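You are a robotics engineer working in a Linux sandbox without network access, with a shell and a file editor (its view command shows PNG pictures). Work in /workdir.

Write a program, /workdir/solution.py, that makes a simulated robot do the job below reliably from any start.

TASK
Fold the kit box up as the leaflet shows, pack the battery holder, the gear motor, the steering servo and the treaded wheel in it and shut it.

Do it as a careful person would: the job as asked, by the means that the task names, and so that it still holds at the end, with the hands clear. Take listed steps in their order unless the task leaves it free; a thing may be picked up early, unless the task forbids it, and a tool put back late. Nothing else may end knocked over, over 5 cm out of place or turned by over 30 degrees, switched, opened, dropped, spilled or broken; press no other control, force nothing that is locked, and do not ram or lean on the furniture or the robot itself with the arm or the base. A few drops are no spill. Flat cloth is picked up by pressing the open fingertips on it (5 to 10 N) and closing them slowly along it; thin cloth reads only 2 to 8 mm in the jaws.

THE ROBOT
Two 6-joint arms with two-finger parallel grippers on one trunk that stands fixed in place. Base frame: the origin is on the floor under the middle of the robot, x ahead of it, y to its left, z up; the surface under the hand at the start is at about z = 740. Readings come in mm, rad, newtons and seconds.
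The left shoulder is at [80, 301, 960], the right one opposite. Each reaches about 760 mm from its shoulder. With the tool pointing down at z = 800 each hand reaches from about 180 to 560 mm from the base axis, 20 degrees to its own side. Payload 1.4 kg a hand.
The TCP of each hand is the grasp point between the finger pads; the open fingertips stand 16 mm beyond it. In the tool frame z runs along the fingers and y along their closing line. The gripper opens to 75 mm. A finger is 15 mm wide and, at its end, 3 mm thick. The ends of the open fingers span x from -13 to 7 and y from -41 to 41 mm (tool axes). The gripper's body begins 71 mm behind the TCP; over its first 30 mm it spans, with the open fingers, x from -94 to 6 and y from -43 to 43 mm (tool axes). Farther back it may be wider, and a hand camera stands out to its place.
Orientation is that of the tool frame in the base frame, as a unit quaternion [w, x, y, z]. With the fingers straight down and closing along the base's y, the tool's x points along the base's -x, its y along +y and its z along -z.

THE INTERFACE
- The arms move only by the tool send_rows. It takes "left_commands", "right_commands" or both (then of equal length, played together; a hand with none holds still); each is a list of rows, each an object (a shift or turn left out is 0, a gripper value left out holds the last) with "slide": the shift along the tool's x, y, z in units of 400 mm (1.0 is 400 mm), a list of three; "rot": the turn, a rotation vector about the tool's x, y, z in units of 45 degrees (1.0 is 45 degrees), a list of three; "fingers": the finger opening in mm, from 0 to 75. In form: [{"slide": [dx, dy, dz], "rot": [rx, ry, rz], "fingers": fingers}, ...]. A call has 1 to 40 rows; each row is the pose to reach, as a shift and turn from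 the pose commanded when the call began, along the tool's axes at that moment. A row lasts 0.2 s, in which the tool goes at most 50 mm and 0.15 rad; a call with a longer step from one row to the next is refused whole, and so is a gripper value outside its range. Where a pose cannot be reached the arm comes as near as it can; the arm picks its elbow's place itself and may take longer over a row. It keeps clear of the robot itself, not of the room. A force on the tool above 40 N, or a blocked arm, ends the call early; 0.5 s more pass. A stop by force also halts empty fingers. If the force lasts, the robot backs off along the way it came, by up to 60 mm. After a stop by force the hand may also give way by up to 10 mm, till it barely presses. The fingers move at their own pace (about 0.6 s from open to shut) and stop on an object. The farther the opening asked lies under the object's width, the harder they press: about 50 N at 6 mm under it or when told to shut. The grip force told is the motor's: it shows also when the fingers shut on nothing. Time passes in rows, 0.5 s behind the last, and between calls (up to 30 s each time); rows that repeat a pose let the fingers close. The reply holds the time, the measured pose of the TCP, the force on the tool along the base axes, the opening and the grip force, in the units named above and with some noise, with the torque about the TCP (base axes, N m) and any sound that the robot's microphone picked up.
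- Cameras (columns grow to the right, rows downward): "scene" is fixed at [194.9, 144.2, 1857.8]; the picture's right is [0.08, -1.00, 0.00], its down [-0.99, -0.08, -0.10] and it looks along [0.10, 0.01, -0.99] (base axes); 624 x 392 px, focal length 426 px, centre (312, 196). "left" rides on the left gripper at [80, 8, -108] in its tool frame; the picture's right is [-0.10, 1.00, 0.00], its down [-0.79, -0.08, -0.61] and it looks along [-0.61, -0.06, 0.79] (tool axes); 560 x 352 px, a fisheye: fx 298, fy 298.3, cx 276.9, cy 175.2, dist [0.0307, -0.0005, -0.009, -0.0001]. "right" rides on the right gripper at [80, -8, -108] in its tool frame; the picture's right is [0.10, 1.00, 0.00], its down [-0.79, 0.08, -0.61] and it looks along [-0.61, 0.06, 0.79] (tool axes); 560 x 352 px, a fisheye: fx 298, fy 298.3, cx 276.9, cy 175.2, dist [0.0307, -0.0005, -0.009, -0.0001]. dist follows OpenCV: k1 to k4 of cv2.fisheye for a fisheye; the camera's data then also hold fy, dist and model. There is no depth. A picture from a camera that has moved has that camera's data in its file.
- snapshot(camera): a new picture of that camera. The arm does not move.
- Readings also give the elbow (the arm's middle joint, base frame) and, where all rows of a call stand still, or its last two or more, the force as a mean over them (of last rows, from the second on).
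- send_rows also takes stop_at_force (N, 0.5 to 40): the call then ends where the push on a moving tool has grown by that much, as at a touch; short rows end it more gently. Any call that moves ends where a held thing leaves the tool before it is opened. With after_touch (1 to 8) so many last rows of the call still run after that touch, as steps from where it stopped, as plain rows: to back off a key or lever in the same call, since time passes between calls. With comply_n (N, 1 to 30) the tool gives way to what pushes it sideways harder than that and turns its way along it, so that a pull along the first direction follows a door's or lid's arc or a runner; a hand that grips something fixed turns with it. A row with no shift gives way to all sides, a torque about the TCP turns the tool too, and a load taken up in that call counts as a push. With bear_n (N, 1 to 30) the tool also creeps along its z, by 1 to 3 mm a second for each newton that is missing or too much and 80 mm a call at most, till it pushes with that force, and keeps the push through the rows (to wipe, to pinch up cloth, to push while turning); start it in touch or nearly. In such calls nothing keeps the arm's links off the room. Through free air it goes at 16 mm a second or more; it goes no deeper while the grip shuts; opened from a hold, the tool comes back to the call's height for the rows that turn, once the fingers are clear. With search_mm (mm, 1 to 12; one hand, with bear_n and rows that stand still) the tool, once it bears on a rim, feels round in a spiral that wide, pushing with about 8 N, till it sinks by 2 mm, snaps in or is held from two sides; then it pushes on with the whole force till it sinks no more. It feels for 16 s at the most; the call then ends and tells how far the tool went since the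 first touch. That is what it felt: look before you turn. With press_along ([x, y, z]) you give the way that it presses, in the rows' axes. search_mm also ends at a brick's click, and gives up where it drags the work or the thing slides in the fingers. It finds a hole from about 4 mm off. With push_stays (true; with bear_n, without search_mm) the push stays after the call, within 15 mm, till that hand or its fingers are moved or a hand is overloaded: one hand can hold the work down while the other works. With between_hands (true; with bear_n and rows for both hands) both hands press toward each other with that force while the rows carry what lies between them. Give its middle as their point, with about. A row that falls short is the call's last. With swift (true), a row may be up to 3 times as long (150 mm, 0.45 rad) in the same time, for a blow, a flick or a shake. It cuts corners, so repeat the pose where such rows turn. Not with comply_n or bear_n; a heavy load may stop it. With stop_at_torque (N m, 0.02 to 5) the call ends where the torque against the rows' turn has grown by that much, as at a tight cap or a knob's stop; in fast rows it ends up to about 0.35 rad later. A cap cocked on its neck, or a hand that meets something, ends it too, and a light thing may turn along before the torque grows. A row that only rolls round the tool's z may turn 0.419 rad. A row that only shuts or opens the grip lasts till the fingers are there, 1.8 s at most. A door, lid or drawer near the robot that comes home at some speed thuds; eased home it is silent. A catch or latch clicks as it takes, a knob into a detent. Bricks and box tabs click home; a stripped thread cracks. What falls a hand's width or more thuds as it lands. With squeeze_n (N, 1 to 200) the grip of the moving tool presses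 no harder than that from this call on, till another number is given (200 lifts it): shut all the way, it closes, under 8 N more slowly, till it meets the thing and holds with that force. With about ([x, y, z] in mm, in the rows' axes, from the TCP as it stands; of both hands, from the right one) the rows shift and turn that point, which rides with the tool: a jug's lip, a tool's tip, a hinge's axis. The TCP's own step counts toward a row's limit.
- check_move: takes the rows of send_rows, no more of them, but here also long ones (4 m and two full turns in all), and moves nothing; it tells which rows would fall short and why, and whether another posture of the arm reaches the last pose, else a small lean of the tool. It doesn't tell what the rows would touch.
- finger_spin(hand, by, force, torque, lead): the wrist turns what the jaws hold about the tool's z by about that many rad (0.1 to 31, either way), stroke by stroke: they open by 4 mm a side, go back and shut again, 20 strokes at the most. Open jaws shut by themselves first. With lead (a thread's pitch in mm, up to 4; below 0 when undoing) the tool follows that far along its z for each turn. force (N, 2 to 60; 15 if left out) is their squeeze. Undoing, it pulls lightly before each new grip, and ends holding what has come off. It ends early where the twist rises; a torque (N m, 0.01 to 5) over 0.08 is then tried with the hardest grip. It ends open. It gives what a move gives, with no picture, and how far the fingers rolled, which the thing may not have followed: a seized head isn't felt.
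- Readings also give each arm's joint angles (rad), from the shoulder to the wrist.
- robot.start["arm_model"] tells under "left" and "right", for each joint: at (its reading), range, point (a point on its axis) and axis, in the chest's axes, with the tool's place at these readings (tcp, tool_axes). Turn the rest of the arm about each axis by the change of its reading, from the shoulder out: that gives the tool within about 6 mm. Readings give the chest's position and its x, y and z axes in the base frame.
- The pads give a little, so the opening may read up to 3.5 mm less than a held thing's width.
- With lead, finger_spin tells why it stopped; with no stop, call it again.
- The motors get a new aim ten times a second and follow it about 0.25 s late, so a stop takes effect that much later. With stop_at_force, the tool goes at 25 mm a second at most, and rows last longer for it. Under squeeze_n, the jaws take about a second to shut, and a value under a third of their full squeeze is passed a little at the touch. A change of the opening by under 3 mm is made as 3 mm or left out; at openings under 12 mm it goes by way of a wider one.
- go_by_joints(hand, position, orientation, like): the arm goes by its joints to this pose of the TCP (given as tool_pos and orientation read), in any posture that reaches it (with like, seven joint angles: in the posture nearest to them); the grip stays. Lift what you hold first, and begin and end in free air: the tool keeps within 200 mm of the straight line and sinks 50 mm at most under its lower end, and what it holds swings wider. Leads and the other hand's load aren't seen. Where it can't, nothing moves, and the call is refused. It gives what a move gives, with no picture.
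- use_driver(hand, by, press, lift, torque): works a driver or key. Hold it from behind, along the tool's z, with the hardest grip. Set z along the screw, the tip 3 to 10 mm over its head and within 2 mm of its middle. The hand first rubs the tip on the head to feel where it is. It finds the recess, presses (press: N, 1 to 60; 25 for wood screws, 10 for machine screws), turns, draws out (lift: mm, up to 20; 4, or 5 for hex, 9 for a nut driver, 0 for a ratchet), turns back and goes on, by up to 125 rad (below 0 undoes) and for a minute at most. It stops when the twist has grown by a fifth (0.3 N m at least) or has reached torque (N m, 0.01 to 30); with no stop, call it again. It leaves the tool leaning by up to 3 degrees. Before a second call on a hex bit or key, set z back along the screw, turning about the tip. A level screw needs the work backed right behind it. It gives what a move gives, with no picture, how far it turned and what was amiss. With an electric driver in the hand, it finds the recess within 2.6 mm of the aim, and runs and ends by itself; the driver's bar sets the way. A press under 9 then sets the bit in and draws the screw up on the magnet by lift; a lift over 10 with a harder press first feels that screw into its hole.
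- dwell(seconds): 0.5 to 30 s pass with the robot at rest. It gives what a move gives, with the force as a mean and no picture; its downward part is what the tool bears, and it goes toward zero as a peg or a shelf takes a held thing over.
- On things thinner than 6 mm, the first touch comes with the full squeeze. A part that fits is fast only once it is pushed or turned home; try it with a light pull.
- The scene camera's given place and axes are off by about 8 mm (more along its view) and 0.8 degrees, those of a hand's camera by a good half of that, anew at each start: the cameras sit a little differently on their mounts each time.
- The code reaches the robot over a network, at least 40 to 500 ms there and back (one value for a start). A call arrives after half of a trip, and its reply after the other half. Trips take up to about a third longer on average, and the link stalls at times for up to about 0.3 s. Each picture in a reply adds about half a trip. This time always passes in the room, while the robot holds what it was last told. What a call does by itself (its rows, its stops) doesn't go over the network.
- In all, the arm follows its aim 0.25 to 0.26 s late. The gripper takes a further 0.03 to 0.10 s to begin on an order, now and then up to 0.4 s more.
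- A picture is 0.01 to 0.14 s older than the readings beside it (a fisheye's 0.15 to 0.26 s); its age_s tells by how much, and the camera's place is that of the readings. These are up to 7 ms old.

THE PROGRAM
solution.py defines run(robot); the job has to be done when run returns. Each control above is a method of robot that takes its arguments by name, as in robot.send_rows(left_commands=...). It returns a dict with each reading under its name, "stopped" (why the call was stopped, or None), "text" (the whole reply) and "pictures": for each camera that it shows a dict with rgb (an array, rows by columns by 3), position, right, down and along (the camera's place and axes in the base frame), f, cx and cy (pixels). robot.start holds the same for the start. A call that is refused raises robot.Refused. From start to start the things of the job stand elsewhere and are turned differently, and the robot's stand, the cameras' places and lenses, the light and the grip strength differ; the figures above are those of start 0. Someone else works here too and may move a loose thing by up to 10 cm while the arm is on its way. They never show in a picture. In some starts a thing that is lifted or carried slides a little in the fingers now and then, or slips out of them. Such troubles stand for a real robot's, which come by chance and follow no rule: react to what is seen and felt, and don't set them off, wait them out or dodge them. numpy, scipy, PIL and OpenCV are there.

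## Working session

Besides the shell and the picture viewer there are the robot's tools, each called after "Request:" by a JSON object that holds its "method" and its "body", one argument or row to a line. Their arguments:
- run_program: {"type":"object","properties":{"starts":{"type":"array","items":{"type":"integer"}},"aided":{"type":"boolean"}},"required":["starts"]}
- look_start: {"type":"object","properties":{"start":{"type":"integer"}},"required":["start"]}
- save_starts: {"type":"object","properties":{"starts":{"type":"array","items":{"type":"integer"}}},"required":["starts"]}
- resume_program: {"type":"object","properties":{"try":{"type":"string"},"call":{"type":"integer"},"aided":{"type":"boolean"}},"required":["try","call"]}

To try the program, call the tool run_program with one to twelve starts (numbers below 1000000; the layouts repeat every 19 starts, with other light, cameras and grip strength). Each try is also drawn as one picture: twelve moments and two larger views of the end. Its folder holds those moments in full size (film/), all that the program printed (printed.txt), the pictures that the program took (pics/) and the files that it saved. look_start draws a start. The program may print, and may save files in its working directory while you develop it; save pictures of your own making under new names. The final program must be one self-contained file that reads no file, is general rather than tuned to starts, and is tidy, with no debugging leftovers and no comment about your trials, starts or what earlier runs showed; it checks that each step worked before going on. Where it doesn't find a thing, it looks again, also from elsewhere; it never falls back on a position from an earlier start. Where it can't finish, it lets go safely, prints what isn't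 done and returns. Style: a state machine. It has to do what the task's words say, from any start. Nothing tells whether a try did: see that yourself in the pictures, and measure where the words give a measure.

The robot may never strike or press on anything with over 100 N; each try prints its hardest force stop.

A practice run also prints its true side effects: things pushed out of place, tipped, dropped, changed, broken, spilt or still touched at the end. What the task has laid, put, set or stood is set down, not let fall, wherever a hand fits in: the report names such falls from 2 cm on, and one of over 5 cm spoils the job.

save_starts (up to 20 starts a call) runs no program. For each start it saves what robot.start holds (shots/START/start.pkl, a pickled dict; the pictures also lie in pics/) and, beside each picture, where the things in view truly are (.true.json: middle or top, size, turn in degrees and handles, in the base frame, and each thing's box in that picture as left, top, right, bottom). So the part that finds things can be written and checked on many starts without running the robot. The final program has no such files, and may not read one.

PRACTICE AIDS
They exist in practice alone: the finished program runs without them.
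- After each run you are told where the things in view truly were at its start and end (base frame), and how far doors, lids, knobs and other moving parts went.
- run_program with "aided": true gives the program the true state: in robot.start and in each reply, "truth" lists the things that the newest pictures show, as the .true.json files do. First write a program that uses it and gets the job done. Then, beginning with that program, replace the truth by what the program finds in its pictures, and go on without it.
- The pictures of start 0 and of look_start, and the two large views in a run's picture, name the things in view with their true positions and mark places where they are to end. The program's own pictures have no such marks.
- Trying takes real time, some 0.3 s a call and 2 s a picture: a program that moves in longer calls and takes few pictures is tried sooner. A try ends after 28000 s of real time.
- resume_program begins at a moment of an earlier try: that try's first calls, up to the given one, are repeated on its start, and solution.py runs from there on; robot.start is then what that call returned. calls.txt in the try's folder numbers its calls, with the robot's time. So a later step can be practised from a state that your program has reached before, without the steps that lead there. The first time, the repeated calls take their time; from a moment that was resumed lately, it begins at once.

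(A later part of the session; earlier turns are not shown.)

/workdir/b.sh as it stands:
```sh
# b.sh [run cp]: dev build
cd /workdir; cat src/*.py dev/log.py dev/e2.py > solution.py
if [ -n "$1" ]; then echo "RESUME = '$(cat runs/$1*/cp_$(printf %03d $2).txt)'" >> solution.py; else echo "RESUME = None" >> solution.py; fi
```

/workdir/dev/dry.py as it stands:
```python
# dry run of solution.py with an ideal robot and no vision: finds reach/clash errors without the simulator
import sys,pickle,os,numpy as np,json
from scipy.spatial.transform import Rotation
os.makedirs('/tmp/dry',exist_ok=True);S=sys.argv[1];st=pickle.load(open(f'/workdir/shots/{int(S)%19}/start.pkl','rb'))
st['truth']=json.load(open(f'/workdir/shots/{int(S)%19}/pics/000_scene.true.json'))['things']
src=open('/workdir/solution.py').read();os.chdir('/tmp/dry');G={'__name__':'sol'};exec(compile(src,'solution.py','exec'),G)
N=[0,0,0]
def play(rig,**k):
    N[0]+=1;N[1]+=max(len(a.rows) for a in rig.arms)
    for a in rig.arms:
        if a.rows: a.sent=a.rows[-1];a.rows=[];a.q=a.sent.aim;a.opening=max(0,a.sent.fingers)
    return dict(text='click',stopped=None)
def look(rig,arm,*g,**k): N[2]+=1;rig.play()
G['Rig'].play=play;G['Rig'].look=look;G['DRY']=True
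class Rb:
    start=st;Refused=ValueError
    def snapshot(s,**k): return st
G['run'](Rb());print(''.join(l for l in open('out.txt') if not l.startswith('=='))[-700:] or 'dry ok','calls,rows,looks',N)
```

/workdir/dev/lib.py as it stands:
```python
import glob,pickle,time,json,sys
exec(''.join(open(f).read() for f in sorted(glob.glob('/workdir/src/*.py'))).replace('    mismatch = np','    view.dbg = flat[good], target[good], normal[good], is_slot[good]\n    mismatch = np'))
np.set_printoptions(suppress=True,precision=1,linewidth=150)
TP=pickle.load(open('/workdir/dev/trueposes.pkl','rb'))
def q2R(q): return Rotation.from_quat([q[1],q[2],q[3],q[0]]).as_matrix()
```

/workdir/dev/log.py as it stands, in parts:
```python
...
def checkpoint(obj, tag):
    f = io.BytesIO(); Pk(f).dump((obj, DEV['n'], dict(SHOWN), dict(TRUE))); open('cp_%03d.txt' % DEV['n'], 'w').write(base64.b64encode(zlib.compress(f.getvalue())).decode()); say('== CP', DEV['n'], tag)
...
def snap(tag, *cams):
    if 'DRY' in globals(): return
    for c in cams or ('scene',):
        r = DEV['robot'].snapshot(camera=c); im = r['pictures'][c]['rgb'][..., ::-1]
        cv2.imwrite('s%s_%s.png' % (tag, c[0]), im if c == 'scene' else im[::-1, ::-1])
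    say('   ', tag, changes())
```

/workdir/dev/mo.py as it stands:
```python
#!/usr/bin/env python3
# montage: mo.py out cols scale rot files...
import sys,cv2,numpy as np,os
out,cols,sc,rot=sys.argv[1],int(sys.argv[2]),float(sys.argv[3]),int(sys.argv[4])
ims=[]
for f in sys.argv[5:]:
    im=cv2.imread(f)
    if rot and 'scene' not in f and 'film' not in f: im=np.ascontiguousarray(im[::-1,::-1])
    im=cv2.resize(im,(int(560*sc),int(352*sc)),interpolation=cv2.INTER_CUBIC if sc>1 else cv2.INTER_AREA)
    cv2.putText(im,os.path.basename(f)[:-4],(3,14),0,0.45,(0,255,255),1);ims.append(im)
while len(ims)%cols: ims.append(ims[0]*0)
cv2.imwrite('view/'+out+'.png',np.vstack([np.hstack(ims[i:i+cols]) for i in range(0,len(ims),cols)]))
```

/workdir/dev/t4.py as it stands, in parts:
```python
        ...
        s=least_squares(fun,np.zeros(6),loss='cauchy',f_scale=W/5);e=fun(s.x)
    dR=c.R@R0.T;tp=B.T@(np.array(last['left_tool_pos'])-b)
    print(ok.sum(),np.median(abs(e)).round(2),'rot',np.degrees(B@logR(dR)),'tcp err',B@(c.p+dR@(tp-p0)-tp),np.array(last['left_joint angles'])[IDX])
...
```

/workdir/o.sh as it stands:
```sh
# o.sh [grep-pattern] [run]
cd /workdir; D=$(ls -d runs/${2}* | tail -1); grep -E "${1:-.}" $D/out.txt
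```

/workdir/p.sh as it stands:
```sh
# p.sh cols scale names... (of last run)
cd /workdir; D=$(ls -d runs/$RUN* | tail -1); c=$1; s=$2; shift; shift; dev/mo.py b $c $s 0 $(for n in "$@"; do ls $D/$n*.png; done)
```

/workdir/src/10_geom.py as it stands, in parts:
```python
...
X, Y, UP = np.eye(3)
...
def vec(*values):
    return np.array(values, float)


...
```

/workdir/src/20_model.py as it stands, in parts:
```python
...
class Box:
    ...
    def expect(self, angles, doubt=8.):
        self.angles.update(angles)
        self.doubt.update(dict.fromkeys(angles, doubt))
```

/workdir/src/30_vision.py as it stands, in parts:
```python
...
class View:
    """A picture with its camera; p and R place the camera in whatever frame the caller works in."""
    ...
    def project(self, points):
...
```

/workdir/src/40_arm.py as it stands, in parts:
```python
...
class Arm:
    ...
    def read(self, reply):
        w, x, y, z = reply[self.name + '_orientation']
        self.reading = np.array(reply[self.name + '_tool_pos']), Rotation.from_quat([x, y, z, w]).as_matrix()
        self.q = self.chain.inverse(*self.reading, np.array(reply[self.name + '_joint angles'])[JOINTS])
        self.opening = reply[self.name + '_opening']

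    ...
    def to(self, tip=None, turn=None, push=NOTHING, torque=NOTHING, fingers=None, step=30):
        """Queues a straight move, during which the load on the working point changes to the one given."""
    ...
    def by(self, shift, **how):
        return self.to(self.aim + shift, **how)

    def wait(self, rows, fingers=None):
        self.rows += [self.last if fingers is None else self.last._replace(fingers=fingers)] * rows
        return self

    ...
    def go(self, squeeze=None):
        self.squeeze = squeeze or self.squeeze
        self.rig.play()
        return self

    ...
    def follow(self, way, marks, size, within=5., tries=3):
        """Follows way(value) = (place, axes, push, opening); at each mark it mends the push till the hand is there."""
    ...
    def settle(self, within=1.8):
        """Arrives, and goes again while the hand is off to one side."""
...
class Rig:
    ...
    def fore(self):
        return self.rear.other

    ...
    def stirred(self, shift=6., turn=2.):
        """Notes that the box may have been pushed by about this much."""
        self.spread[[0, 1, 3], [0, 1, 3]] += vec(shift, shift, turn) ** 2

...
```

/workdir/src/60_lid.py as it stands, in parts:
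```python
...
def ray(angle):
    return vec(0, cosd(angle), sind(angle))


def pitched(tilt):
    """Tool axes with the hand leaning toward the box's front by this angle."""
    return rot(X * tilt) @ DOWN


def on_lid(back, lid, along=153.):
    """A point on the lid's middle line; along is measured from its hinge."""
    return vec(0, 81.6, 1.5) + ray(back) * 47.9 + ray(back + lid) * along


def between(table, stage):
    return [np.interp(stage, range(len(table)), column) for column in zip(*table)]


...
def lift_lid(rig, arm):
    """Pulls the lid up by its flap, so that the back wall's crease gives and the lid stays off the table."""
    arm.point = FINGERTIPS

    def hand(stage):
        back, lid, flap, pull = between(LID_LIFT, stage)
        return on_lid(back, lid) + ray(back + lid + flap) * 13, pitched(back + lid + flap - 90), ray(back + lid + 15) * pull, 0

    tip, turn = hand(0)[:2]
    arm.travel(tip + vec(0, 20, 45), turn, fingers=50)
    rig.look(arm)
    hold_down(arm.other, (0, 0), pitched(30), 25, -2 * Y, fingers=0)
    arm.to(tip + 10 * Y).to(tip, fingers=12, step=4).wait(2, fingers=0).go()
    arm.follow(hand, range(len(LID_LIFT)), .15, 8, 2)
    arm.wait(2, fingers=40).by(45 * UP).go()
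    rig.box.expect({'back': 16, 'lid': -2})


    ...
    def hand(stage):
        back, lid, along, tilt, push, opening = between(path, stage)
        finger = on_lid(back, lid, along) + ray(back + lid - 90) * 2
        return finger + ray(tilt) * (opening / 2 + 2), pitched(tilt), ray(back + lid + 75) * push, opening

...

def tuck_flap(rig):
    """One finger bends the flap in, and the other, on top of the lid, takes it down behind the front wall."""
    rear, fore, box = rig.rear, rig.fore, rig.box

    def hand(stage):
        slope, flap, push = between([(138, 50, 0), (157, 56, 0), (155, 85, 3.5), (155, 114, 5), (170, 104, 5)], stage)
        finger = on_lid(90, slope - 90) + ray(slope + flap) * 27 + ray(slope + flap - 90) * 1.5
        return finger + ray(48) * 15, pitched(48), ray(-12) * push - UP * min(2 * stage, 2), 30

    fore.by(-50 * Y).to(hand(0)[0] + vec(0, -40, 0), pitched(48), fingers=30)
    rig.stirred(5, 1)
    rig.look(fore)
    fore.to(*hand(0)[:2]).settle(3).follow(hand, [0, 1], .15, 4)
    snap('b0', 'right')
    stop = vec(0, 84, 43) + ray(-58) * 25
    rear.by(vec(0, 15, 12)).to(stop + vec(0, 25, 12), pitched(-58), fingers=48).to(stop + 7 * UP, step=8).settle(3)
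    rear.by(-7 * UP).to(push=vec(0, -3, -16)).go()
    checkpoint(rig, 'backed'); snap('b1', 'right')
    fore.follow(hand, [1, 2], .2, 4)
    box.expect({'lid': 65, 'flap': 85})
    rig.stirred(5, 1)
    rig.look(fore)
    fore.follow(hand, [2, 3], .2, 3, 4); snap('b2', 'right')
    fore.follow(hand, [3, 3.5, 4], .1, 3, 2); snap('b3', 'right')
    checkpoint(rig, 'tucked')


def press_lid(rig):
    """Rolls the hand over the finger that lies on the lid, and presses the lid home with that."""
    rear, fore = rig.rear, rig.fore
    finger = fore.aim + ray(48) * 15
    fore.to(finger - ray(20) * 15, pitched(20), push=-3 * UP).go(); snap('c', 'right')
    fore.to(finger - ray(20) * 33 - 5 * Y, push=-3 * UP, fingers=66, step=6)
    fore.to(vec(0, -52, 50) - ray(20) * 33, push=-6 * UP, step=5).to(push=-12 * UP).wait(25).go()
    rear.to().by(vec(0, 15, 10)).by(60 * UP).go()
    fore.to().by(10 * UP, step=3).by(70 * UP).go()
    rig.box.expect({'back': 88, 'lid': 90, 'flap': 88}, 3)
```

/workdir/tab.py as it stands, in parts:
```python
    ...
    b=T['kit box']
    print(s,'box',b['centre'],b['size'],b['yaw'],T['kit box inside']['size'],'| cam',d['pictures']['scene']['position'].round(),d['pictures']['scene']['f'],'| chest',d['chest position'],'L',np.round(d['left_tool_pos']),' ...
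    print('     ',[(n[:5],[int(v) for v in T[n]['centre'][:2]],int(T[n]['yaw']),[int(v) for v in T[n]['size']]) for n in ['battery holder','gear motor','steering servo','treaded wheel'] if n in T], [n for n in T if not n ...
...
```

View /workdir/view/b.png

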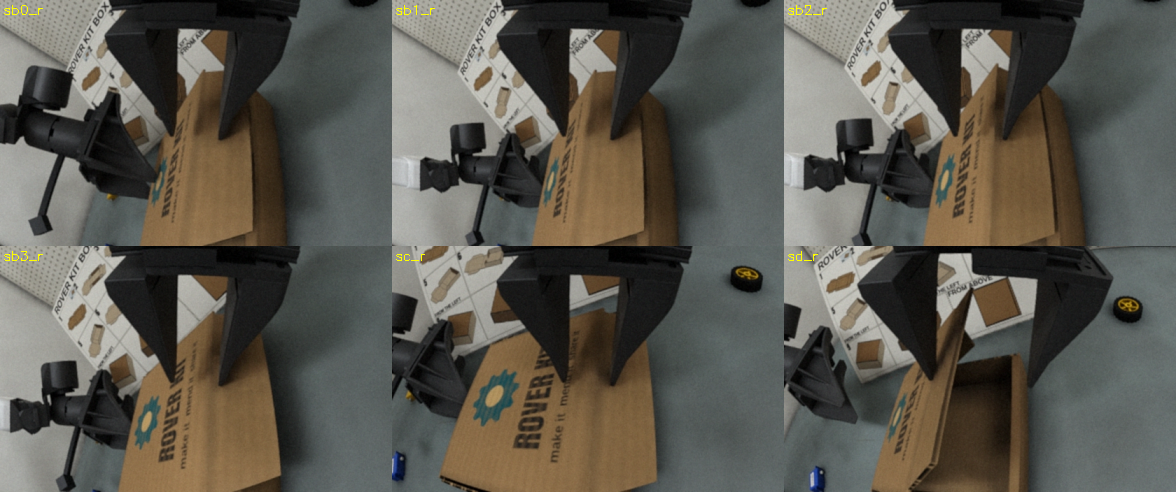

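```bash
cd /workdir && sh o.sh '^[^ ]' | head -7 | cut -c1-170; rm view/b.png; sh p.sh 2 1.2 look283 look295 2>&1 | tail -1
```

```text
#275 l push_lid 0,265,10 e2,2,0 r0,0,-0 F-1,-1,2 o0/42 
#275 r push_lid 0,-83,33 e-1,-2,-3 r0,1,-0 F-2,1,1 o0/42 
*276 l follow 0,71,136 e1,-6,6 r-1,-1,-1 F2,-2,-1 o0/42 back=89 box=411,-89,749,4,5 lid=5
#277 l follow 0,71,136 e0,-3,2 r0,0,-0 F2,-2,-2 o0/42 
#278 l follow 0,71,136 e-1,0,-1 r1,0,0 F4,-2,0 o0/42 
*279 l follow 0,58,57 e-1,5,-0 r1,0,-0 F2,-1,-4 o75 box=411,-93,741,5,0 lid=61
*280 l follow 0,58,57 e-1,3,-3 r1,0,-0 F2,-2,-2 o75 lid=65
```

View /workdir/view/b.png

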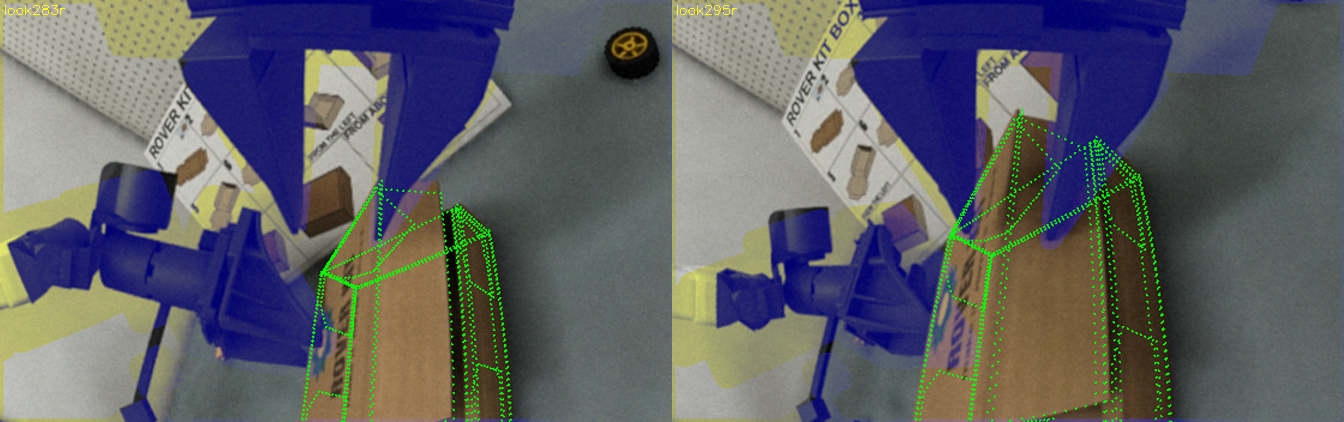

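```bash
cd /workdir && python3 - <<'E'
s=open('src/60_lid.py').read()
a=s.index("    def hand(stage):\n        slope, flap"); b=s.index("    snap('b0'")
s=s[:a]+'''    def hand(slope, flap, push=0):
        finger = on_lid(90, slope - 90) + ray(slope + flap) * 32 + ray(slope + flap - 90) * 1.5
        return finger + ray(48) * 18, pitched(48), push * Y, 36

    def tucking(stage):
        return hand(*between([(slope, 66, 0), (157, 88, 3), (157, 112, 4.5), (171, 102, 4.5)], stage))

    fore.by(-50 * Y).to(hand(156, 45)[0] + ray(120) * 45, pitched(48), fingers=36)
    rig.stirred(5, 1)
    rig.look(fore)
    slope = box.angles['back'] + box.angles['lid']
    fore.to(hand(slope, 45)[0] + ray(120) * 18).settle(2).to(tucking(0)[0], step=6).go()
'''+s[b:]
s=s.replace("""    fore.follow(hand, [1, 2], .2, 4)
    box.expect({'lid': 65, 'flap': 85})
    rig.stirred(5, 1)
    rig.look(fore)
    fore.follow(hand, [2, 3], .2, 3, 4); snap('b2', 'right')
    fore.follow(hand, [3, 3.5, 4], .1, 3, 2); snap('b3', 'right')""","""    fore.follow(tucking, [0, 1], .2, 4)
    box.expect({'lid': 67, 'flap': 80})
    rig.stirred(5, 1)
    rig.look(fore)
    fore.follow(tucking, [1, 2, 2.5, 3], .15, 3); snap('b3', 'right')""")
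s=s.replace("fore.aim + ray(48) * 15","fore.aim + ray(48) * 18").replace("finger - ray(20) * 15","finger - ray(20) * 18")
s=s.replace("rig.box.expect({'back': 16, 'lid': -2})","rig.box.expect({'back': 16, 'lid': -2, 'flap': 45})")
open('src/60_lid.py','w').write(s)
E
cat > dev/e2.py <<'E'
def main(robot, rig):
    L, R = rig.arms; box = rig.box
    box.expect({'flap': 45}); tuck_flap(rig); press_lid(rig)
    R.wait(40).go(); snap('d', 'scene', 'right')
E
sh b.sh 077 281; python3 dev/dry.py 3
```

```text
dry ok calls,rows,looks [15, 146, 2]
```

Request:
{"method": "resume_program", "body": {
  "try": "077_start3",
  "call": 281,
  "aided": true
}}

```text
start 3: the program ran to its end; ended at 733 s after 29 calls; force stops 0; side effects: none; picture: runs/078_start3/film.png
truly, at the start (base frame, mm): kit box middle [357.0, -132.0, 741.0], turned -9.0 degrees; battery holder middle [438.0, -417.0, 749.0], turned 53.0 degrees; kit box inside top [357.0, -130.0, 743.0], turned -9.0 degrees; gear motor middle [441.0, 262.0, 749.0], turned -70.0 degrees; steering servo middle [284.0, 199.0, 749.0], turned -140.0 degrees; treaded wheel middle [612.0, -343.0, 749.0], turned 178.0 degrees; kit box left lid wing middle [291.0, 91.0, 741.0], turned to 0.0 degrees (shut 90.0, open 0.0); kit box left back ear middle [265.0, -11.0, 741.0], turned to 0.0 degrees (shut 90.0, open 0.0); kit box lid middle [390.0, 72.0, 741.0], turned to 0.0 degrees (shut 90.0, open 0.0); kit box back wall middle [374.0, -27.0, 741.0], turned to -0.0 degrees (shut 90.0, open 0.0); kit box lid flap middle [405.0, 167.0, 741.0], turned to 0.0 degrees (shut 90.0, open 0.0); kit box left side middle [248.0, -114.0, 741.0], turned to 0.0 degrees (shut 90.0, open 0.0); kit box right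 lid wing middle [489.0, 59.0, 741.0], turned to 0.0 degrees (shut 90.0, open 0.0); kit box right back ear middle [483.0, -45.0, 741.0], turned to 0.0 degrees (shut 90.0, open 0.0); kit box right side middle [466.0, -149.0, 741.0], turned to 0.0 degrees (shut 90.0, open 0.0); kit box left front ear middle [231.0, -220.0, 741.0], turned to -0.0 degrees (shut 90.0, open 0.0)
truly, at the end (base frame, mm): kit box middle [413.0, -123.0, 742.0], turned 2.0 degrees; battery holder middle [438.0, -417.0, 749.0], turned 53.0 degrees; kit box inside top [413.0, -121.0, 743.0], turned 2.0 degrees; gear motor middle [441.0, 271.0, 749.0], turned -69.0 degrees; steering servo middle [284.0, 199.0, 749.0], turned -140.0 degrees; treaded wheel middle [612.0, -343.0, 749.0], turned 178.0 degrees; kit box wall top middle [417.0, -201.0, 790.0], turned to 88.6 degrees (shut 90.0, open 0.0); kit box back wall middle [410.0, -40.0, 766.0], turned to 87.6 degrees (shut 90.0, open 0.0); kit box lid middle [413.0, -116.0, 786.0], turned to 94.8 degrees (shut 90.0, open 0.0); kit box inner wall middle [416.0, -198.0, 766.0], turned to 91.7 degrees (shut 90.0, open 0.0); kit box lid flap middle [416.0, -193.0, 763.0], turned to 83.6 degrees (shut 90.0, open 0.0); kit box front wall middle [417.0, -205.0, 766.0], turned to 89.5 degrees (shut 90.0, open 0.0); kit box left back ear middle [350.0, -47.0, 766.0], turned to 89.7 degrees (shut 90.0, open 0.0); kit box left front ear middle [359.0, -204.0, 766.0], turned to 89.6 degrees (shut 90.0, open 0.0); kit box left lid wing middle [335.0, -122.0, 768.0], turned to 101.6 degrees (shut 90.0, open 0.0); kit box right side middle [500.0, -119.0, 766.0], turned to 89.7 degrees (shut 90.0, open 0.0)
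truly, parts that move: kit box left lid wing turns from 90 (shut) to 0 (open) degrees: 0 at the start, 0 to 102.1 on the way, 101.6 at the end; kit box left back ear turns from 90 (shut) to 0 (open) degrees: 0 at the start, 0 to 94.5 on the way, 89.7 at the end; kit box lid turns from 90 (shut) to 0 (open) degrees: 0 at the start, 0 to 94.8 on the way, 94.8 at the end; kit box back wall turns from 90 (shut) to 0 (open) degrees: -0 at the start, -0 to 90.7 on the way, 87.6 at the end; kit box lid flap turns from 90 (shut) to 0 (open) degrees: 0 at the start, 0 to 117.7 on the way, 83.6 at the end; kit box left side turns from 90 (shut) to 0 (open) degrees: 0 at the start, 0 to 89.7 on the way, 89.7 at the end; kit box right lid wing turns from 90 (shut) to 0 (open) degrees: 0 at the start, 0 to 102 on the way, 101.5 at the end; kit box right back ear turns from 90 (shut) to 0 (open) degrees: 0 at the start, 0 to 93.9 on the way, 93.9 at the end
```

```bash
cd /workdir && sh o.sh '^[^ ]' | cut -c1-170; rm view/b.png; sh p.sh 3 0.7 sb0_r sb1_r look29 sb3_r sc_r sd_r 2>&1 | tail -1
```

```text
#282 r tuck_flap 0,-99,154 e3,-1,2 r0,0,0 F-2,1,1 o36 
L283 r tuck_flap 170/0.92/4890 d-1,2,0 r0,0,-0 boxerr0,-4,0 be- 88~3(94) be+ 88~3(94) flap 44~7(42) w- 108~11(102)
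#284 r tuck_flap 0,-86,129 e1,0,4 r0,0,-0 F1,1,-2 o36 
*285 r tuck_flap 0,-71,103 e1,-3,2 r0,0,-0 F-1,1,-2 o36 flap=60
*287 l tuck_flap 0,97,29 e0,0,1 r0,0,-0 F1,-1,-1 o48 box=411,-91,741,4,0 lid=67
#288 l tuck_flap 0,97,22 e-1,1,-5 r1,1,0 F1,-3,-16 o47 
== CP 288 backed
*290 r follow 0,-62,94 e-1,3,3 r1,0,-0 F0,4,-2 o36/1 box=410,-87,741,4,0 flap=82
#291 r follow 0,-62,94 e0,3,2 r1,0,-0 F-1,3,-1 o36 
L292 r tuck_flap 115/0.91/3342 d3,-6,-0 r0,0,0 boxerr-2,-5,0 be- 88~3(94) be+ 88~3(94) flap 84~3(83) w- 108~11(102) lid 67~2(67)
*293 r follow 0,-49,91 e1,7,7 r2,0,-0 F-3,4,-1 o36 flap=118 lid=62
#294 r follow 0,-49,91 e0,6,7 r1,0,-0 F-4,3,-2 o36/1 
*295 r follow 0,-49,91 e0,3,3 r0,0,-0 F-2,1,-1 o36/2 flap=116 lid=64
*296 r follow 0,-54,73 e-1,-2,-6 r0,0,-0 F0,2,-1 o36/2 flap=105 lid=76
*297 r follow 0,-54,73 e-2,-1,-5 r0,0,0 F1,0,-2 o36/1 box=408,-87,741,4,0
#298 r follow 0,-54,73 e-2,-1,-5 r0,0,0 F2,2,0 o36/1 
*299 r follow 0,-57,55 e0,0,9 r1,0,-0 F0,1,-4 o36 box=410,-87,741,4,0
#300 r follow 0,-57,55 e0,1,9 r1,0,-0 F0,3,-6 o36 
#301 r follow 0,-57,55 e0,1,8 r1,0,-0 F1,4,-7 o36 
== CP 302 tucked
*303 r press_lid 0,-62,62 e1,0,-4 r0,0,-0 F0,0,-1 o36 back=87 be-=89 box=410,-92,741,4,0 flap=91 lid=87
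*305 r press_lid 0,-83,39 e2,4,19 r2,0,-1 F1,0,-21 o65 box=413,-107,772,3,22 flap=84 inner=93 lid=94 top=88
*306 l press_lid 2,107,92 e1,1,1 r0,-1,0 F-1,0,2 o48 box=413,-108,774,3,23
*307 r press_lid 0,-83,119 e0,1,4 r1,0,-0 F1,1,2 o66 box=413,-123,742,2,0
#308 r main 0,-83,119 e1,1,4 r1,0,-0 F0,0,0 o66 
```

View /workdir/view/b.png

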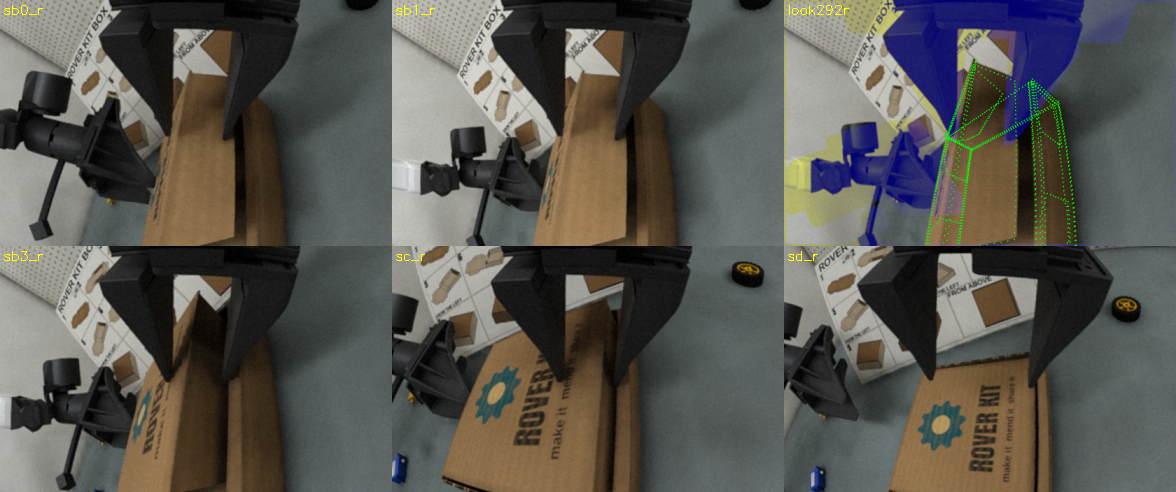

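```bash
cd /workdir && python3 - <<'E'
s=open('src/60_lid.py').read()
a=s.index("def tuck_flap")
s=s[:a]+'''def tuck_flap(rig):
    """The fore hand bends the flap in by its edge and takes it down behind the front wall; the other backs the box."""
    rear, fore, box = rig.rear, rig.fore, rig.box

    def hand(slope, flap, push=0):
        finger = on_lid(90, slope - 90) + ray(slope + flap) * 31 + ray(slope + flap - 90) * 1.5
        return finger + ray(48) * 18, pitched(48), push * Y, 36

    def tucking(stage):
        return hand(*between([(slope, 66, 0), (157, 88, 2.5), (158, 110, 3), (169, 103, 3)], stage))

    fore.by(-50 * Y).to(hand(156, 45)[0] + ray(120) * 45, pitched(48), fingers=36)
    rig.stirred(5, 1)
    rig.look(fore)
    slope = box.angles['back'] + box.angles['lid']
    fore.to(hand(slope, 45)[0] + ray(120) * 18).settle(2).to(tucking(0)[0], step=6).go()
    stop = vec(0, 84, 43) + ray(-58) * 25
    rear.by(vec(0, 15, 12)).to(stop + vec(0, 25, 12), pitched(-58), fingers=48).to(stop + 7 * UP, step=8).settle(3)
    rear.by(-7 * UP).to(push=vec(0, -2, -12)).go()
    fore.follow(tucking, [0, 1], .2, 4)
    box.expect({'lid': 67, 'flap': 80})
    rig.stirred(5, 1)
    rig.look(fore)
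    fore.follow(tucking, [1, 2, 2.5], .15, 4).follow(tucking, [2.5, 3], .15, 8, 1)
    fore.to(fore.tip - ray(48) * 18 + ray(20) * 18, pitched(20), push=vec(0, 2, -3)).go()
    fore.to(fore.tip + ray(20) * 18 - ray(0) * 18, pitched(0), push=-1.5 * UP).by(vec(0, -8, 8)).by(25 * UP).go()
    box.expect({'back': 88, 'lid': 86, 'flap': 92}, 3)
    checkpoint(rig, 'tucked')


def press_lid(rig):
    rear, fore = rig.rear, rig.fore
    fore.to(vec(0, -52, 85), pitched(15), fingers=0).to(vec(0, -52, 48), push=-4 * UP, step=6).to(push=-9 * UP).wait(20).go()
    rear.to().by(vec(0, 15, 10)).by(60 * UP).go()
    fore.to().by(10 * UP, step=3).by(70 * UP).go()
    rig.box.expect({'back': 88, 'lid': 93, 'flap': 85}, 3)


'''
open('src/60_lid.py','w').write(s)
E
cat > dev/e2.py <<'E'
def main(robot, rig):
    L, R = rig.arms; box = rig.box
    box.expect({'flap': 45}); tuck_flap(rig); press_lid(rig)
    R.wait(40).go(); snap('d', 'scene', 'right')
E
sh b.sh 077 281; python3 dev/dry.py 3
```

```text
dry ok calls,rows,looks [16, 147, 2]
```

Request:
{"method": "resume_program", "body": {
  "try": "077_start3",
  "call": 281,
  "aided": true
}}

```text
start 3: the program ran to its end; ended at 729 s after 20 calls; force stops 0; side effects: none; picture: runs/079_start3/film.png
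truly, at the start (base frame, mm): kit box middle [357.0, -132.0, 741.0], turned -9.0 degrees; battery holder middle [438.0, -417.0, 749.0], turned 53.0 degrees; kit box inside top [357.0, -130.0, 743.0], turned -9.0 degrees; gear motor middle [441.0, 262.0, 749.0], turned -70.0 degrees; steering servo middle [284.0, 199.0, 749.0], turned -140.0 degrees; treaded wheel middle [612.0, -343.0, 749.0], turned 178.0 degrees; kit box left lid wing middle [291.0, 91.0, 741.0], turned to 0.0 degrees (shut 90.0, open 0.0); kit box left back ear middle [265.0, -11.0, 741.0], turned to 0.0 degrees (shut 90.0, open 0.0); kit box lid middle [390.0, 72.0, 741.0], turned to 0.0 degrees (shut 90.0, open 0.0); kit box back wall middle [374.0, -27.0, 741.0], turned to -0.0 degrees (shut 90.0, open 0.0); kit box lid flap middle [405.0, 167.0, 741.0], turned to 0.0 degrees (shut 90.0, open 0.0); kit box left side middle [248.0, -114.0, 741.0], turned to 0.0 degrees (shut 90.0, open 0.0); kit box right lid wing middle [489.0, 59.0, 741.0], turned to 0.0 degrees (shut 90.0, open 0.0); kit box right back ear middle [483.0, -45.0, 741.0], turned to 0.0 degrees (shut 90.0, open 0.0); kit box right side middle [466.0, -149.0, 741.0], turned to 0.0 degrees (shut 90.0, open 0.0); kit box left front ear middle [231.0, -220.0, 741.0], turned to -0.0 degrees (shut 90.0, open 0.0)
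truly, at the end (base frame, mm): kit box middle [410.0, -89.0, 742.0], turned 4.0 degrees; battery holder middle [438.0, -417.0, 749.0], turned 53.0 degrees; kit box inside top [410.0, -87.0, 743.0], turned 4.0 degrees; gear motor middle [441.0, 271.0, 749.0], turned -69.0 degrees; steering servo middle [284.0, 199.0, 749.0], turned -140.0 degrees; treaded wheel middle [612.0, -343.0, 749.0], turned 178.0 degrees; kit box back wall middle [404.0, -7.0, 766.0], turned to 87.6 degrees (shut 90.0, open 0.0); kit box wall top middle [415.0, -167.0, 790.0], turned to 80.2 degrees (shut 90.0, open 0.0); kit box left back ear middle [345.0, -15.0, 766.0], turned to 90.1 degrees (shut 90.0, open 0.0); kit box lid middle [409.0, -82.0, 786.0], turned to 94.8 degrees (shut 90.0, open 0.0); kit box inner wall middle [415.0, -164.0, 767.0], turned to 98.9 degrees (shut 90.0, open 0.0); kit box front wall middle [415.0, -171.0, 766.0], turned to 89.5 degrees (shut 90.0, open 0.0); kit box lid flap middle [414.0, -159.0, 763.0], turned to 84.8 degrees (shut 90.0, open 0.0); kit box left lid wing middle [331.0, -90.0, 768.0], turned to 101.8 degrees (shut 90.0, open 0.0); kit box right side middle [496.0, -83.0, 766.0], turned to 89.7 degrees (shut 90.0, open 0.0); kit box left side middle [323.0, -95.0, 766.0], turned to 89.7 degrees (shut 90.0, open 0.0)
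truly, parts that move: kit box left lid wing turns from 90 (shut) to 0 (open) degrees: 0 at the start, 0 to 102 on the way, 101.8 at the end; kit box left back ear turns from 90 (shut) to 0 (open) degrees: 0 at the start, 0 to 94.5 on the way, 90.1 at the end; kit box lid turns from 90 (shut) to 0 (open) degrees: 0 at the start, 0 to 94.9 on the way, 94.8 at the end; kit box back wall turns from 90 (shut) to 0 (open) degrees: -0 at the start, -0 to 90.7 on the way, 87.6 at the end; kit box lid flap turns from 90 (shut) to 0 (open) degrees: 0 at the start, 0 to 110.4 on the way, 84.8 at the end; kit box left side turns from 90 (shut) to 0 (open) degrees: 0 at the start, 0 to 89.7 on the way, 89.7 at the end; kit box right lid wing turns from 90 (shut) to 0 (open) degrees: 0 at the start, 0 to 101.9 on the way, 101.9 at the end; kit box right back ear turns from 90 (shut) to 0 (open) degrees: 0 at the start, 0 to 93.9 on the way, 93.9 at the end
```

```bash
cd /workdir && sh o.sh '^[^ ]' | tail -n +9 | cut -c1-150; cat dev/feas.py dev/t16.py dev/mo.py; ls shots | tr '\n' ' '; ls dev | tr '\n' ' '
```

```text
L290 r tuck_flap 116/0.93/3164 d3,-7,-0 r0,0,0 boxerr-2,-4,-0 be- 88~3(94) be+ 88~3(94) flap 81~3(80) w- 108~11(102) lid 68~2(67)
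*291 r follow 0,-51,89 e0,1,3 r1,0,-0 F-1,3,-2 o36/1 flap=110
*292 r follow 0,-55,75 e0,2,3 r1,0,-0 F1,2,-3 o36/2 lid=71
*293 r follow 0,-57,61 e-1,3,5 r1,0,-0 F1,3,-4 o36/2 lid=77
*294 r tuck_flap -1,-49,59 e1,-6,-4 r-1,-1,-0 F-1,3,-1 o36/1 back=87 be-=91 box=410,-89,741,4,0 flap=92 lid=88
#295 r tuck_flap 1,-64,94 e0,0,-2 r0,0,0 F1,0,1 o36 
== CP 295 tucked
*296 r press_lid 0,-52,48 e-1,-2,-5 r0,0,0 F-1,0,-10 o0/42 flap=85 lid=95
#297 l press_lid 2,107,92 e1,-1,-1 r0,0,-0 F0,0,3 o48 
#298 r press_lid 0,-52,128 e0,-1,0 r0,0,-0 F-1,0,0 o0/42 
#299 r main 0,-52,128 e1,-1,1 r0,0,-0 F-1,-1,0 o0/42 
exec(open('/workdir/dev/lib.py').read());DEV={}
def checkpoint(*a): pass
def play(rig,**k):
    for a in rig.arms:
        if a.rows: a.sent=a.rows[-1];a.rows=[];a.q=a.sent.aim;a.opening=max(0,a.sent.fingers)
    return dict(text='click',stopped=None)
Rig.play=play;Rig.look=lambda rig,*a,**k:rig.play()
class Rb: start=pickle.load(open('/workdir/shots/4/start.pkl','rb'))
def fresh(x,y,yaw=0,angles={}):
    rig=Rig(Rb);rig.box.origin[:2]=x,y;rig.box.yaw=yaw;rig.box.angles.update(angles)
    for a,s in zip(rig.arms,(1,-1)): a.q=a.solve(rig.box.from_world(vec(270,400*s,900)),facing(-yaw));a.sent=Row(a.q,np.zeros(6),a.q,np.zeros(6),75)
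    return rig
def grid(ops,angles={},xs=range(340,441,20),ys=range(-200,51,50),yaw=0):
    print('    ',*[n.ljust(len(ys))[:len(ys)] for n in ops],' y',*ys)
    for x in xs:
        o=[]
        for op in ops.values():
            t=''
            for y in ys:
                try: op(fresh(x,y,yaw,angles));t+='#'
                except NoWay as e: t+='c' if 'meet' in str(e) else 'b' if 'brush' in str(e) else '.'
            o.append(t)
        print(x,'',*o)
exec(open('/workdir/dev/feas.py').read())
A=dict.fromkeys(('side-', 'side+', 'front ear-', 'front ear+', 'front', 'top', 'inner'), 90.)
def ear(n,w,first):
    def f(rig):
        L,R=rig.arms
        if w=='R': hold_down(rig,L,(0,270),LEANING,20); turn_ear(rig,R,'back ear'+n,first)
        else: hold_down(rig,R,(0,-20),rot(X*30)@facing(90),20); turn_ear(rig,L,'back ear'+n,first)
    return f
def pinch(name,at,out,yaw,w):
    def f(rig):
        rig.box.angles.update({'back ear-':88,'back ear+':88})
        crease_in_stages(rig,rig.arms[w],Crease(rig.box,name,at,out,38.7,yaw),95,2,40,178)
    return f
ops={'R-':ear('-','R',12),'R+':ear('+','R',25),'L-':ear('-','L',25),'L+':ear('+','L',12),
 'w+':pinch('wing+',(82.5,220),X,-90,0),'w-':pinch('wing-',(-82.5,220),-X,-90,0),'flap':pinch('flap',(0,282.5),Y,0,0)}
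for yaw in (-10,10): grid(ops,A,range(320,441,30),range(-260,61,40),yaw)
#!/usr/bin/env python3
# montage: mo.py out cols scale rot files...
import sys,cv2,numpy as np,os
out,cols,sc,rot=sys.argv[1],int(sys.argv[2]),float(sys.argv[3]),int(sys.argv[4])
ims=[]
for f in sys.argv[5:]:
    im=cv2.imread(f)
    if rot and 'scene' not in f and 'film' not in f: im=np.ascontiguousarray(im[::-1,::-1])
    im=cv2.resize(im,(int(560*sc),int(352*sc)),interpolation=cv2.INTER_CUBIC if sc>1 else cv2.INTER_AREA)
    cv2.putText(im,os.path.basename(f)[:-4],(3,14),0,0.45,(0,255,255),1);ims.append(im)
while len(ims)%cols: ims.append(ims[0]*0)
cv2.imwrite('view/'+out+'.png',np.vstack([np.hstack(ims[i:i+cols]) for i in range(0,len(ims),cols)]))
0 1 10 11 12 13 14 15 16 17 18 2 3 4 5 6 7 8 9 base0.py base1.py base2.py base3.py cam.py clear.py dry.py e1.py e2.py e_crack.py e_front.py e_lid.py e_snap.py feas.py fitself.py hid.pkl hid2.pkl kin.py lib.py log.py mo.py model.py rect.npy self.pkl t1.py t10.py t11.py t12.py t13.py t14.py t15.py t16.py t17.py t2.py t3.py t4.py t5.py t6.py t7.py t8.py t9.py tail.py trueposes.pkl vis.py 5:- Box frame (origin floor centre, +y to lid): side hinges x=+-86.5 (edge 135), ear hinges y=+-78.2 (front ear to -136.5, back to 132.3), front hinges y=-81.6,-129.5,-136.6 (edge -180.5, tabs -183.5), back hinges 81.6,129.5,282.5 (flap edge 321.5), wing hinge
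```

```bash
cd /workdir && cat dev/lib.py && python3 - <<'E'
import cv2,numpy as np,pickle,json
ims=[]
for s in range(19):
    st=pickle.load(open(f'shots/{s}/start.pkl','rb'));p=st['pictures']['scene']
    im=cv2.resize(np.ascontiguousarray(p['rgb'][...,::-1]),(468,294),interpolation=cv2.INTER_AREA)
    cv2.putText(im,'%d %s f%d'%(s,np.round(p['position']).astype(int),p['f']),(3,14),0,.5,(0,255,255),1);ims.append(im)
ims.append(ims[0]*0)
cv2.imwrite('view/b.png',np.vstack([np.hstack(ims[i:i+4]) for i in range(0,20,4)]))
T=json.load(open('shots/3/pics/000_scene.true.json'))['things']
for t in T:
    if 'now' not in t: print(t)
E
```

```text
import glob,pickle,time,json,sys
exec(''.join(open(f).read() for f in sorted(glob.glob('/workdir/src/*.py'))).replace('    mismatch = np','    view.dbg = flat[good], target[good], normal[good], is_slot[good]\n    mismatch = np'))
np.set_printoptions(suppress=True,precision=1,linewidth=150)
TP=pickle.load(open('/workdir/dev/trueposes.pkl','rb'))
def q2R(q): return Rotation.from_quat([q[1],q[2],q[3],q[0]]).as_matrix()
{'name': 'kit box', 'centre': [357.0, -132.0, 741.0], 'size': [173.0, 163.0, 3.0], 'yaw': -9.0, 'tilt': 0, 'foot_top_z': [740.0, 743.0], 'box': [261, 206, 325, 260]}
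{'name': 'battery holder', 'centre': [438.0, -417.0, 749.0], 'size': [64.0, 32.0, 18.0], 'yaw': 53.0, 'tilt': 0, 'foot_top_z': [740.0, 758.0], 'box': [352, 285, 364, 306]}
{'name': 'kit box inside', 'top': [357.0, -130.0, 743.0], 'size': [146.0, 126.0], 'yaw': -9.0}
{'name': 'gear motor', 'centre': [441.0, 262.0, 749.0], 'size': [65.0, 22.0, 19.0], 'yaw': -70.0, 'tilt': 0, 'foot_top_z': [740.0, 759.0]}
{'name': 'steering servo', 'centre': [284.0, 199.0, 749.0], 'size': [54.0, 39.0, 19.0], 'yaw': -140.0, 'tilt': 0, 'foot_top_z': [740.0, 759.0], 'box': [227, 159, 241, 173]}
{'name': 'treaded wheel', 'centre': [612.0, -343.0, 749.0], 'size': [50.0, 50.0, 18.0], 'yaw': 178.0, 'tilt': 0, 'foot_top_z': [740.0, 758.0], 'box': [386, 245, 403, 261]}
```

View /workdir/view/b.png

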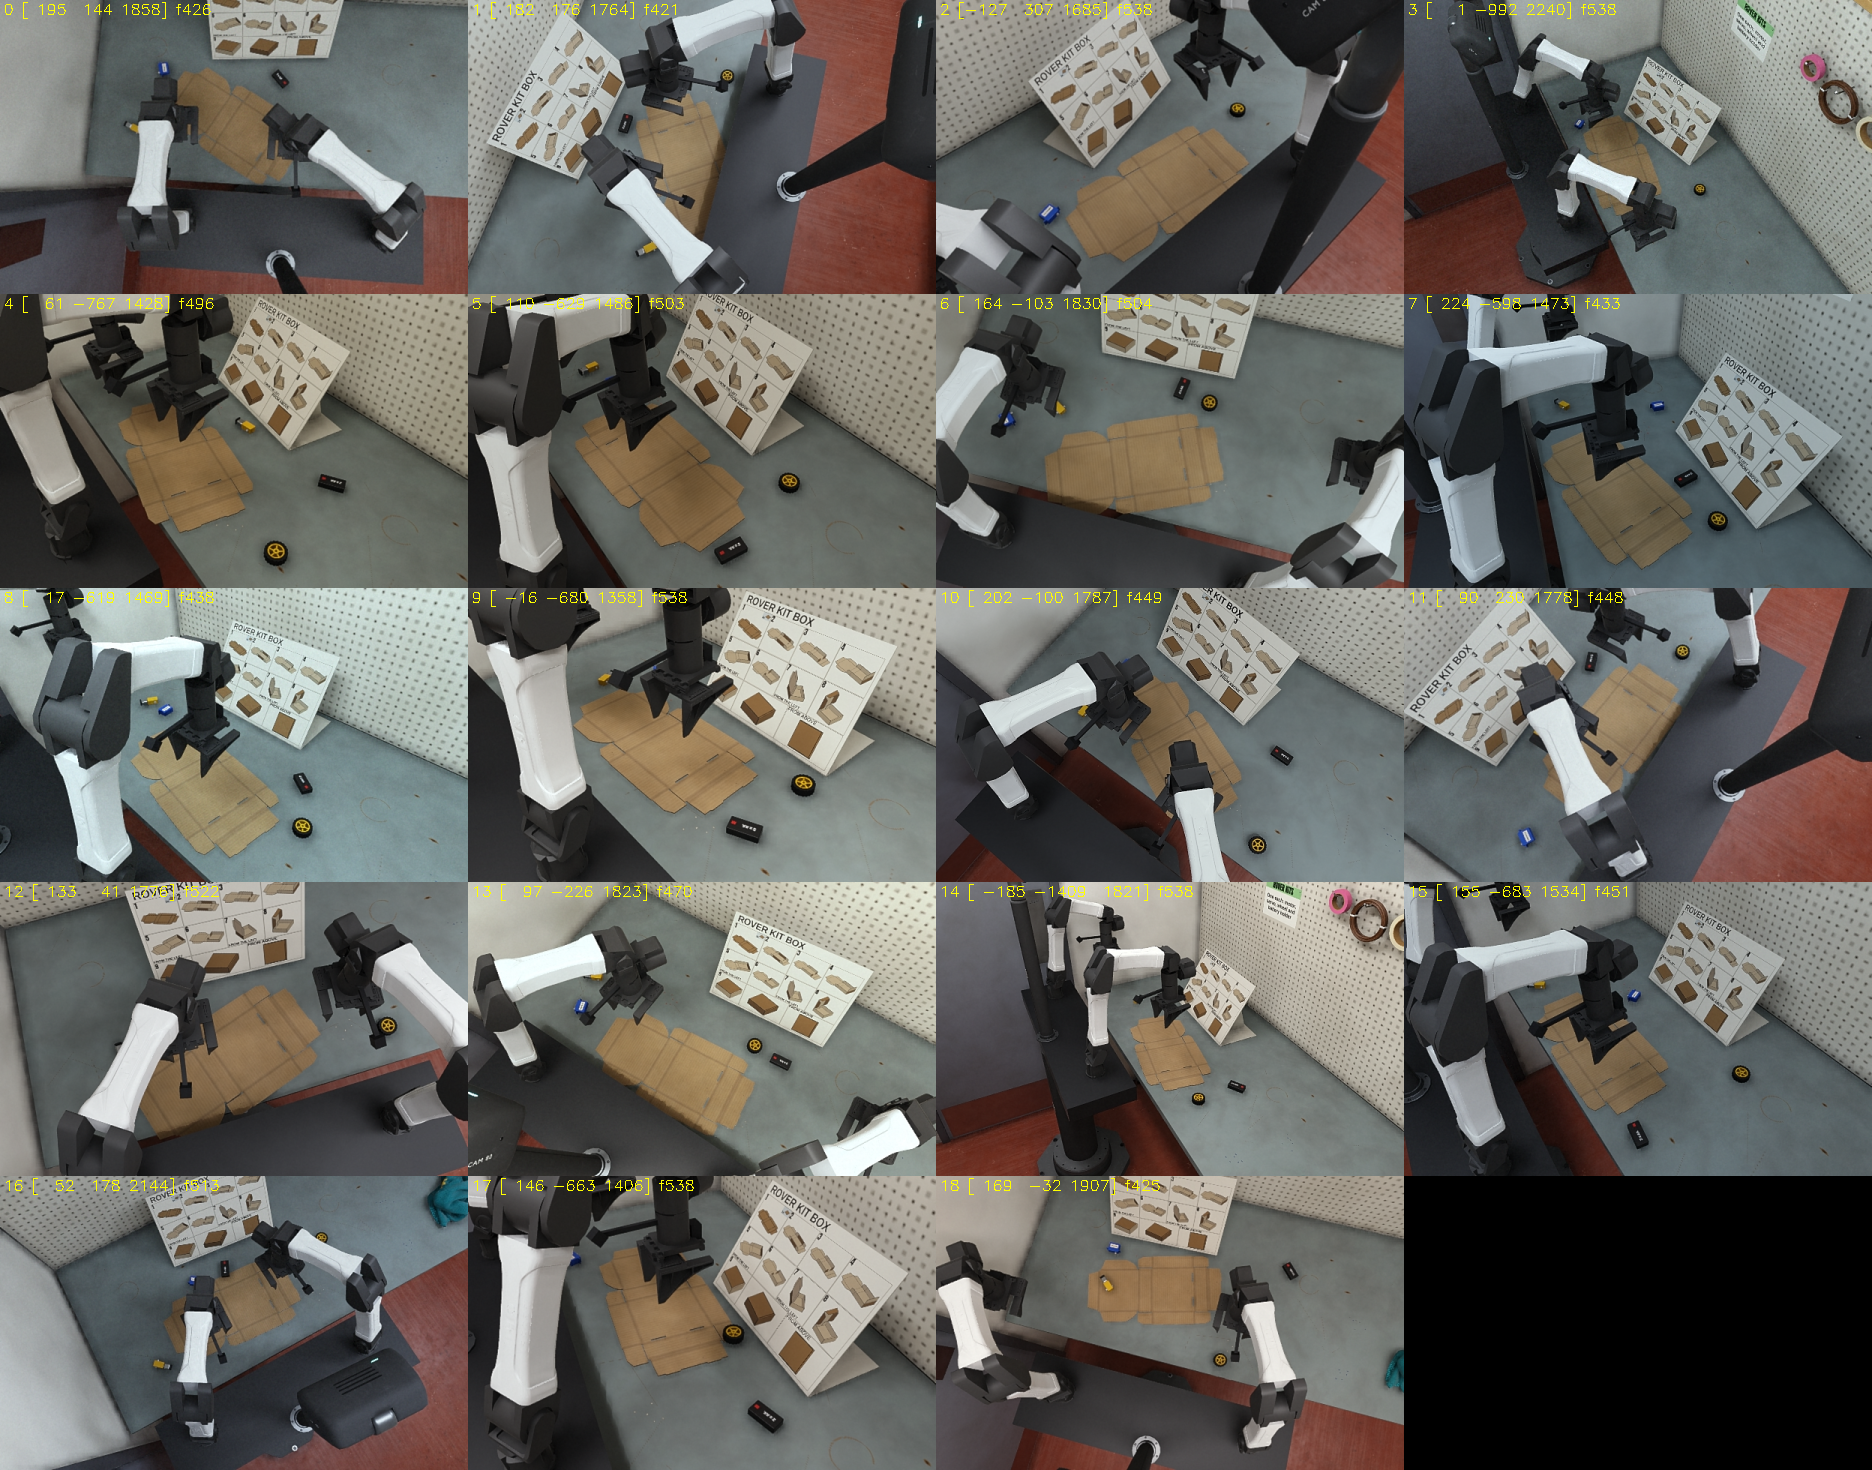

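```bash
cd /workdir && cat > dev/t18.py <<'E'
exec(open('/workdir/dev/lib.py').read())
xs=np.arange(900,50,-5.);ys=np.arange(850,-850,-5.)
G=np.stack([*np.meshgrid(xs,ys,indexing='ij'),np.full((len(xs),len(ys)),740.)],-1)
ims=[]
for s in range(19):
    st=pickle.load(open(f'/workdir/shots/{s}/start.pkl','rb'));v=View(st['pictures']['scene'])
    uv=v.project(G).astype('f4');im=cv2.remap(np.ascontiguousarray(v.rgb[...,::-1]),uv[...,0],uv[...,1],1)
    for x in (300,500,700): im[int((900-x)/5),::3]=255,255,0
    for y in (-500,0,500): im[::3,int((850-y)/5)]=255,255,0
    cv2.putText(im,str(s),(3,14),0,.5,(0,255,255),1);ims.append(im)
    T={t['name']:t for c in('scene','left','right') for t in json.load(open(f'/workdir/shots/{s}/pics/000_{c}.true.json'))['things']}
    l=T.get('kit box leaflet');print(s,np.round(st['left_tool_pos']),np.round(st['right_tool_pos']),l and (l['centre'],l['size'],l['yaw']))
ims.append(ims[0]*0)
cv2.imwrite('/workdir/view/b.png',np.vstack([np.hstack(ims[i:i+4]) for i in range(0,20,4)]))
E
python3 dev/t18.py
```

```text
0 [299. 322. 951.] [272.   2. 952.] None
1 [307. 132. 999.] [ 305. -133.  989.] None
2 [296. 411. 950.] [ 314. -238. 1013.] None
3 [271.  42. 953.] [ 220. -509. 1004.] None
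4 [269.  45. 952.] [ 292. -264.  999.] None
5 [ 305.  135. 1007.] [ 312. -116.  958.] None
6 [369. 276. 952.] [ 360. -474.  954.] None
7 [312. 539. 954.] [ 308. -126.  974.] None
8 [370. 457. 951.] [ 330. -214.  952.] None
9 [259.  82. 994.] [ 315. -237.  957.] None
10 [342. 200. 978.] [268. -55. 952.] None
11 [307. 135. 990.] [ 360. -161.  952.] None
12 [318.  99. 953.] [ 306. -248.  952.] None
13 [307. 132. 998.] [ 339. -514.  952.] None
14 [304. 384. 951.] [ 328. -287. 1000.] None
15 [358. 477. 952.] [ 328. -219.  972.] None
16 [306. 135. 972.] [ 360. -159.  952.] None
17 [283. 176. 997.] [324. -84. 953.] None
18 [ 252.  477. 1020.] [ 361. -157.  952.] None
```

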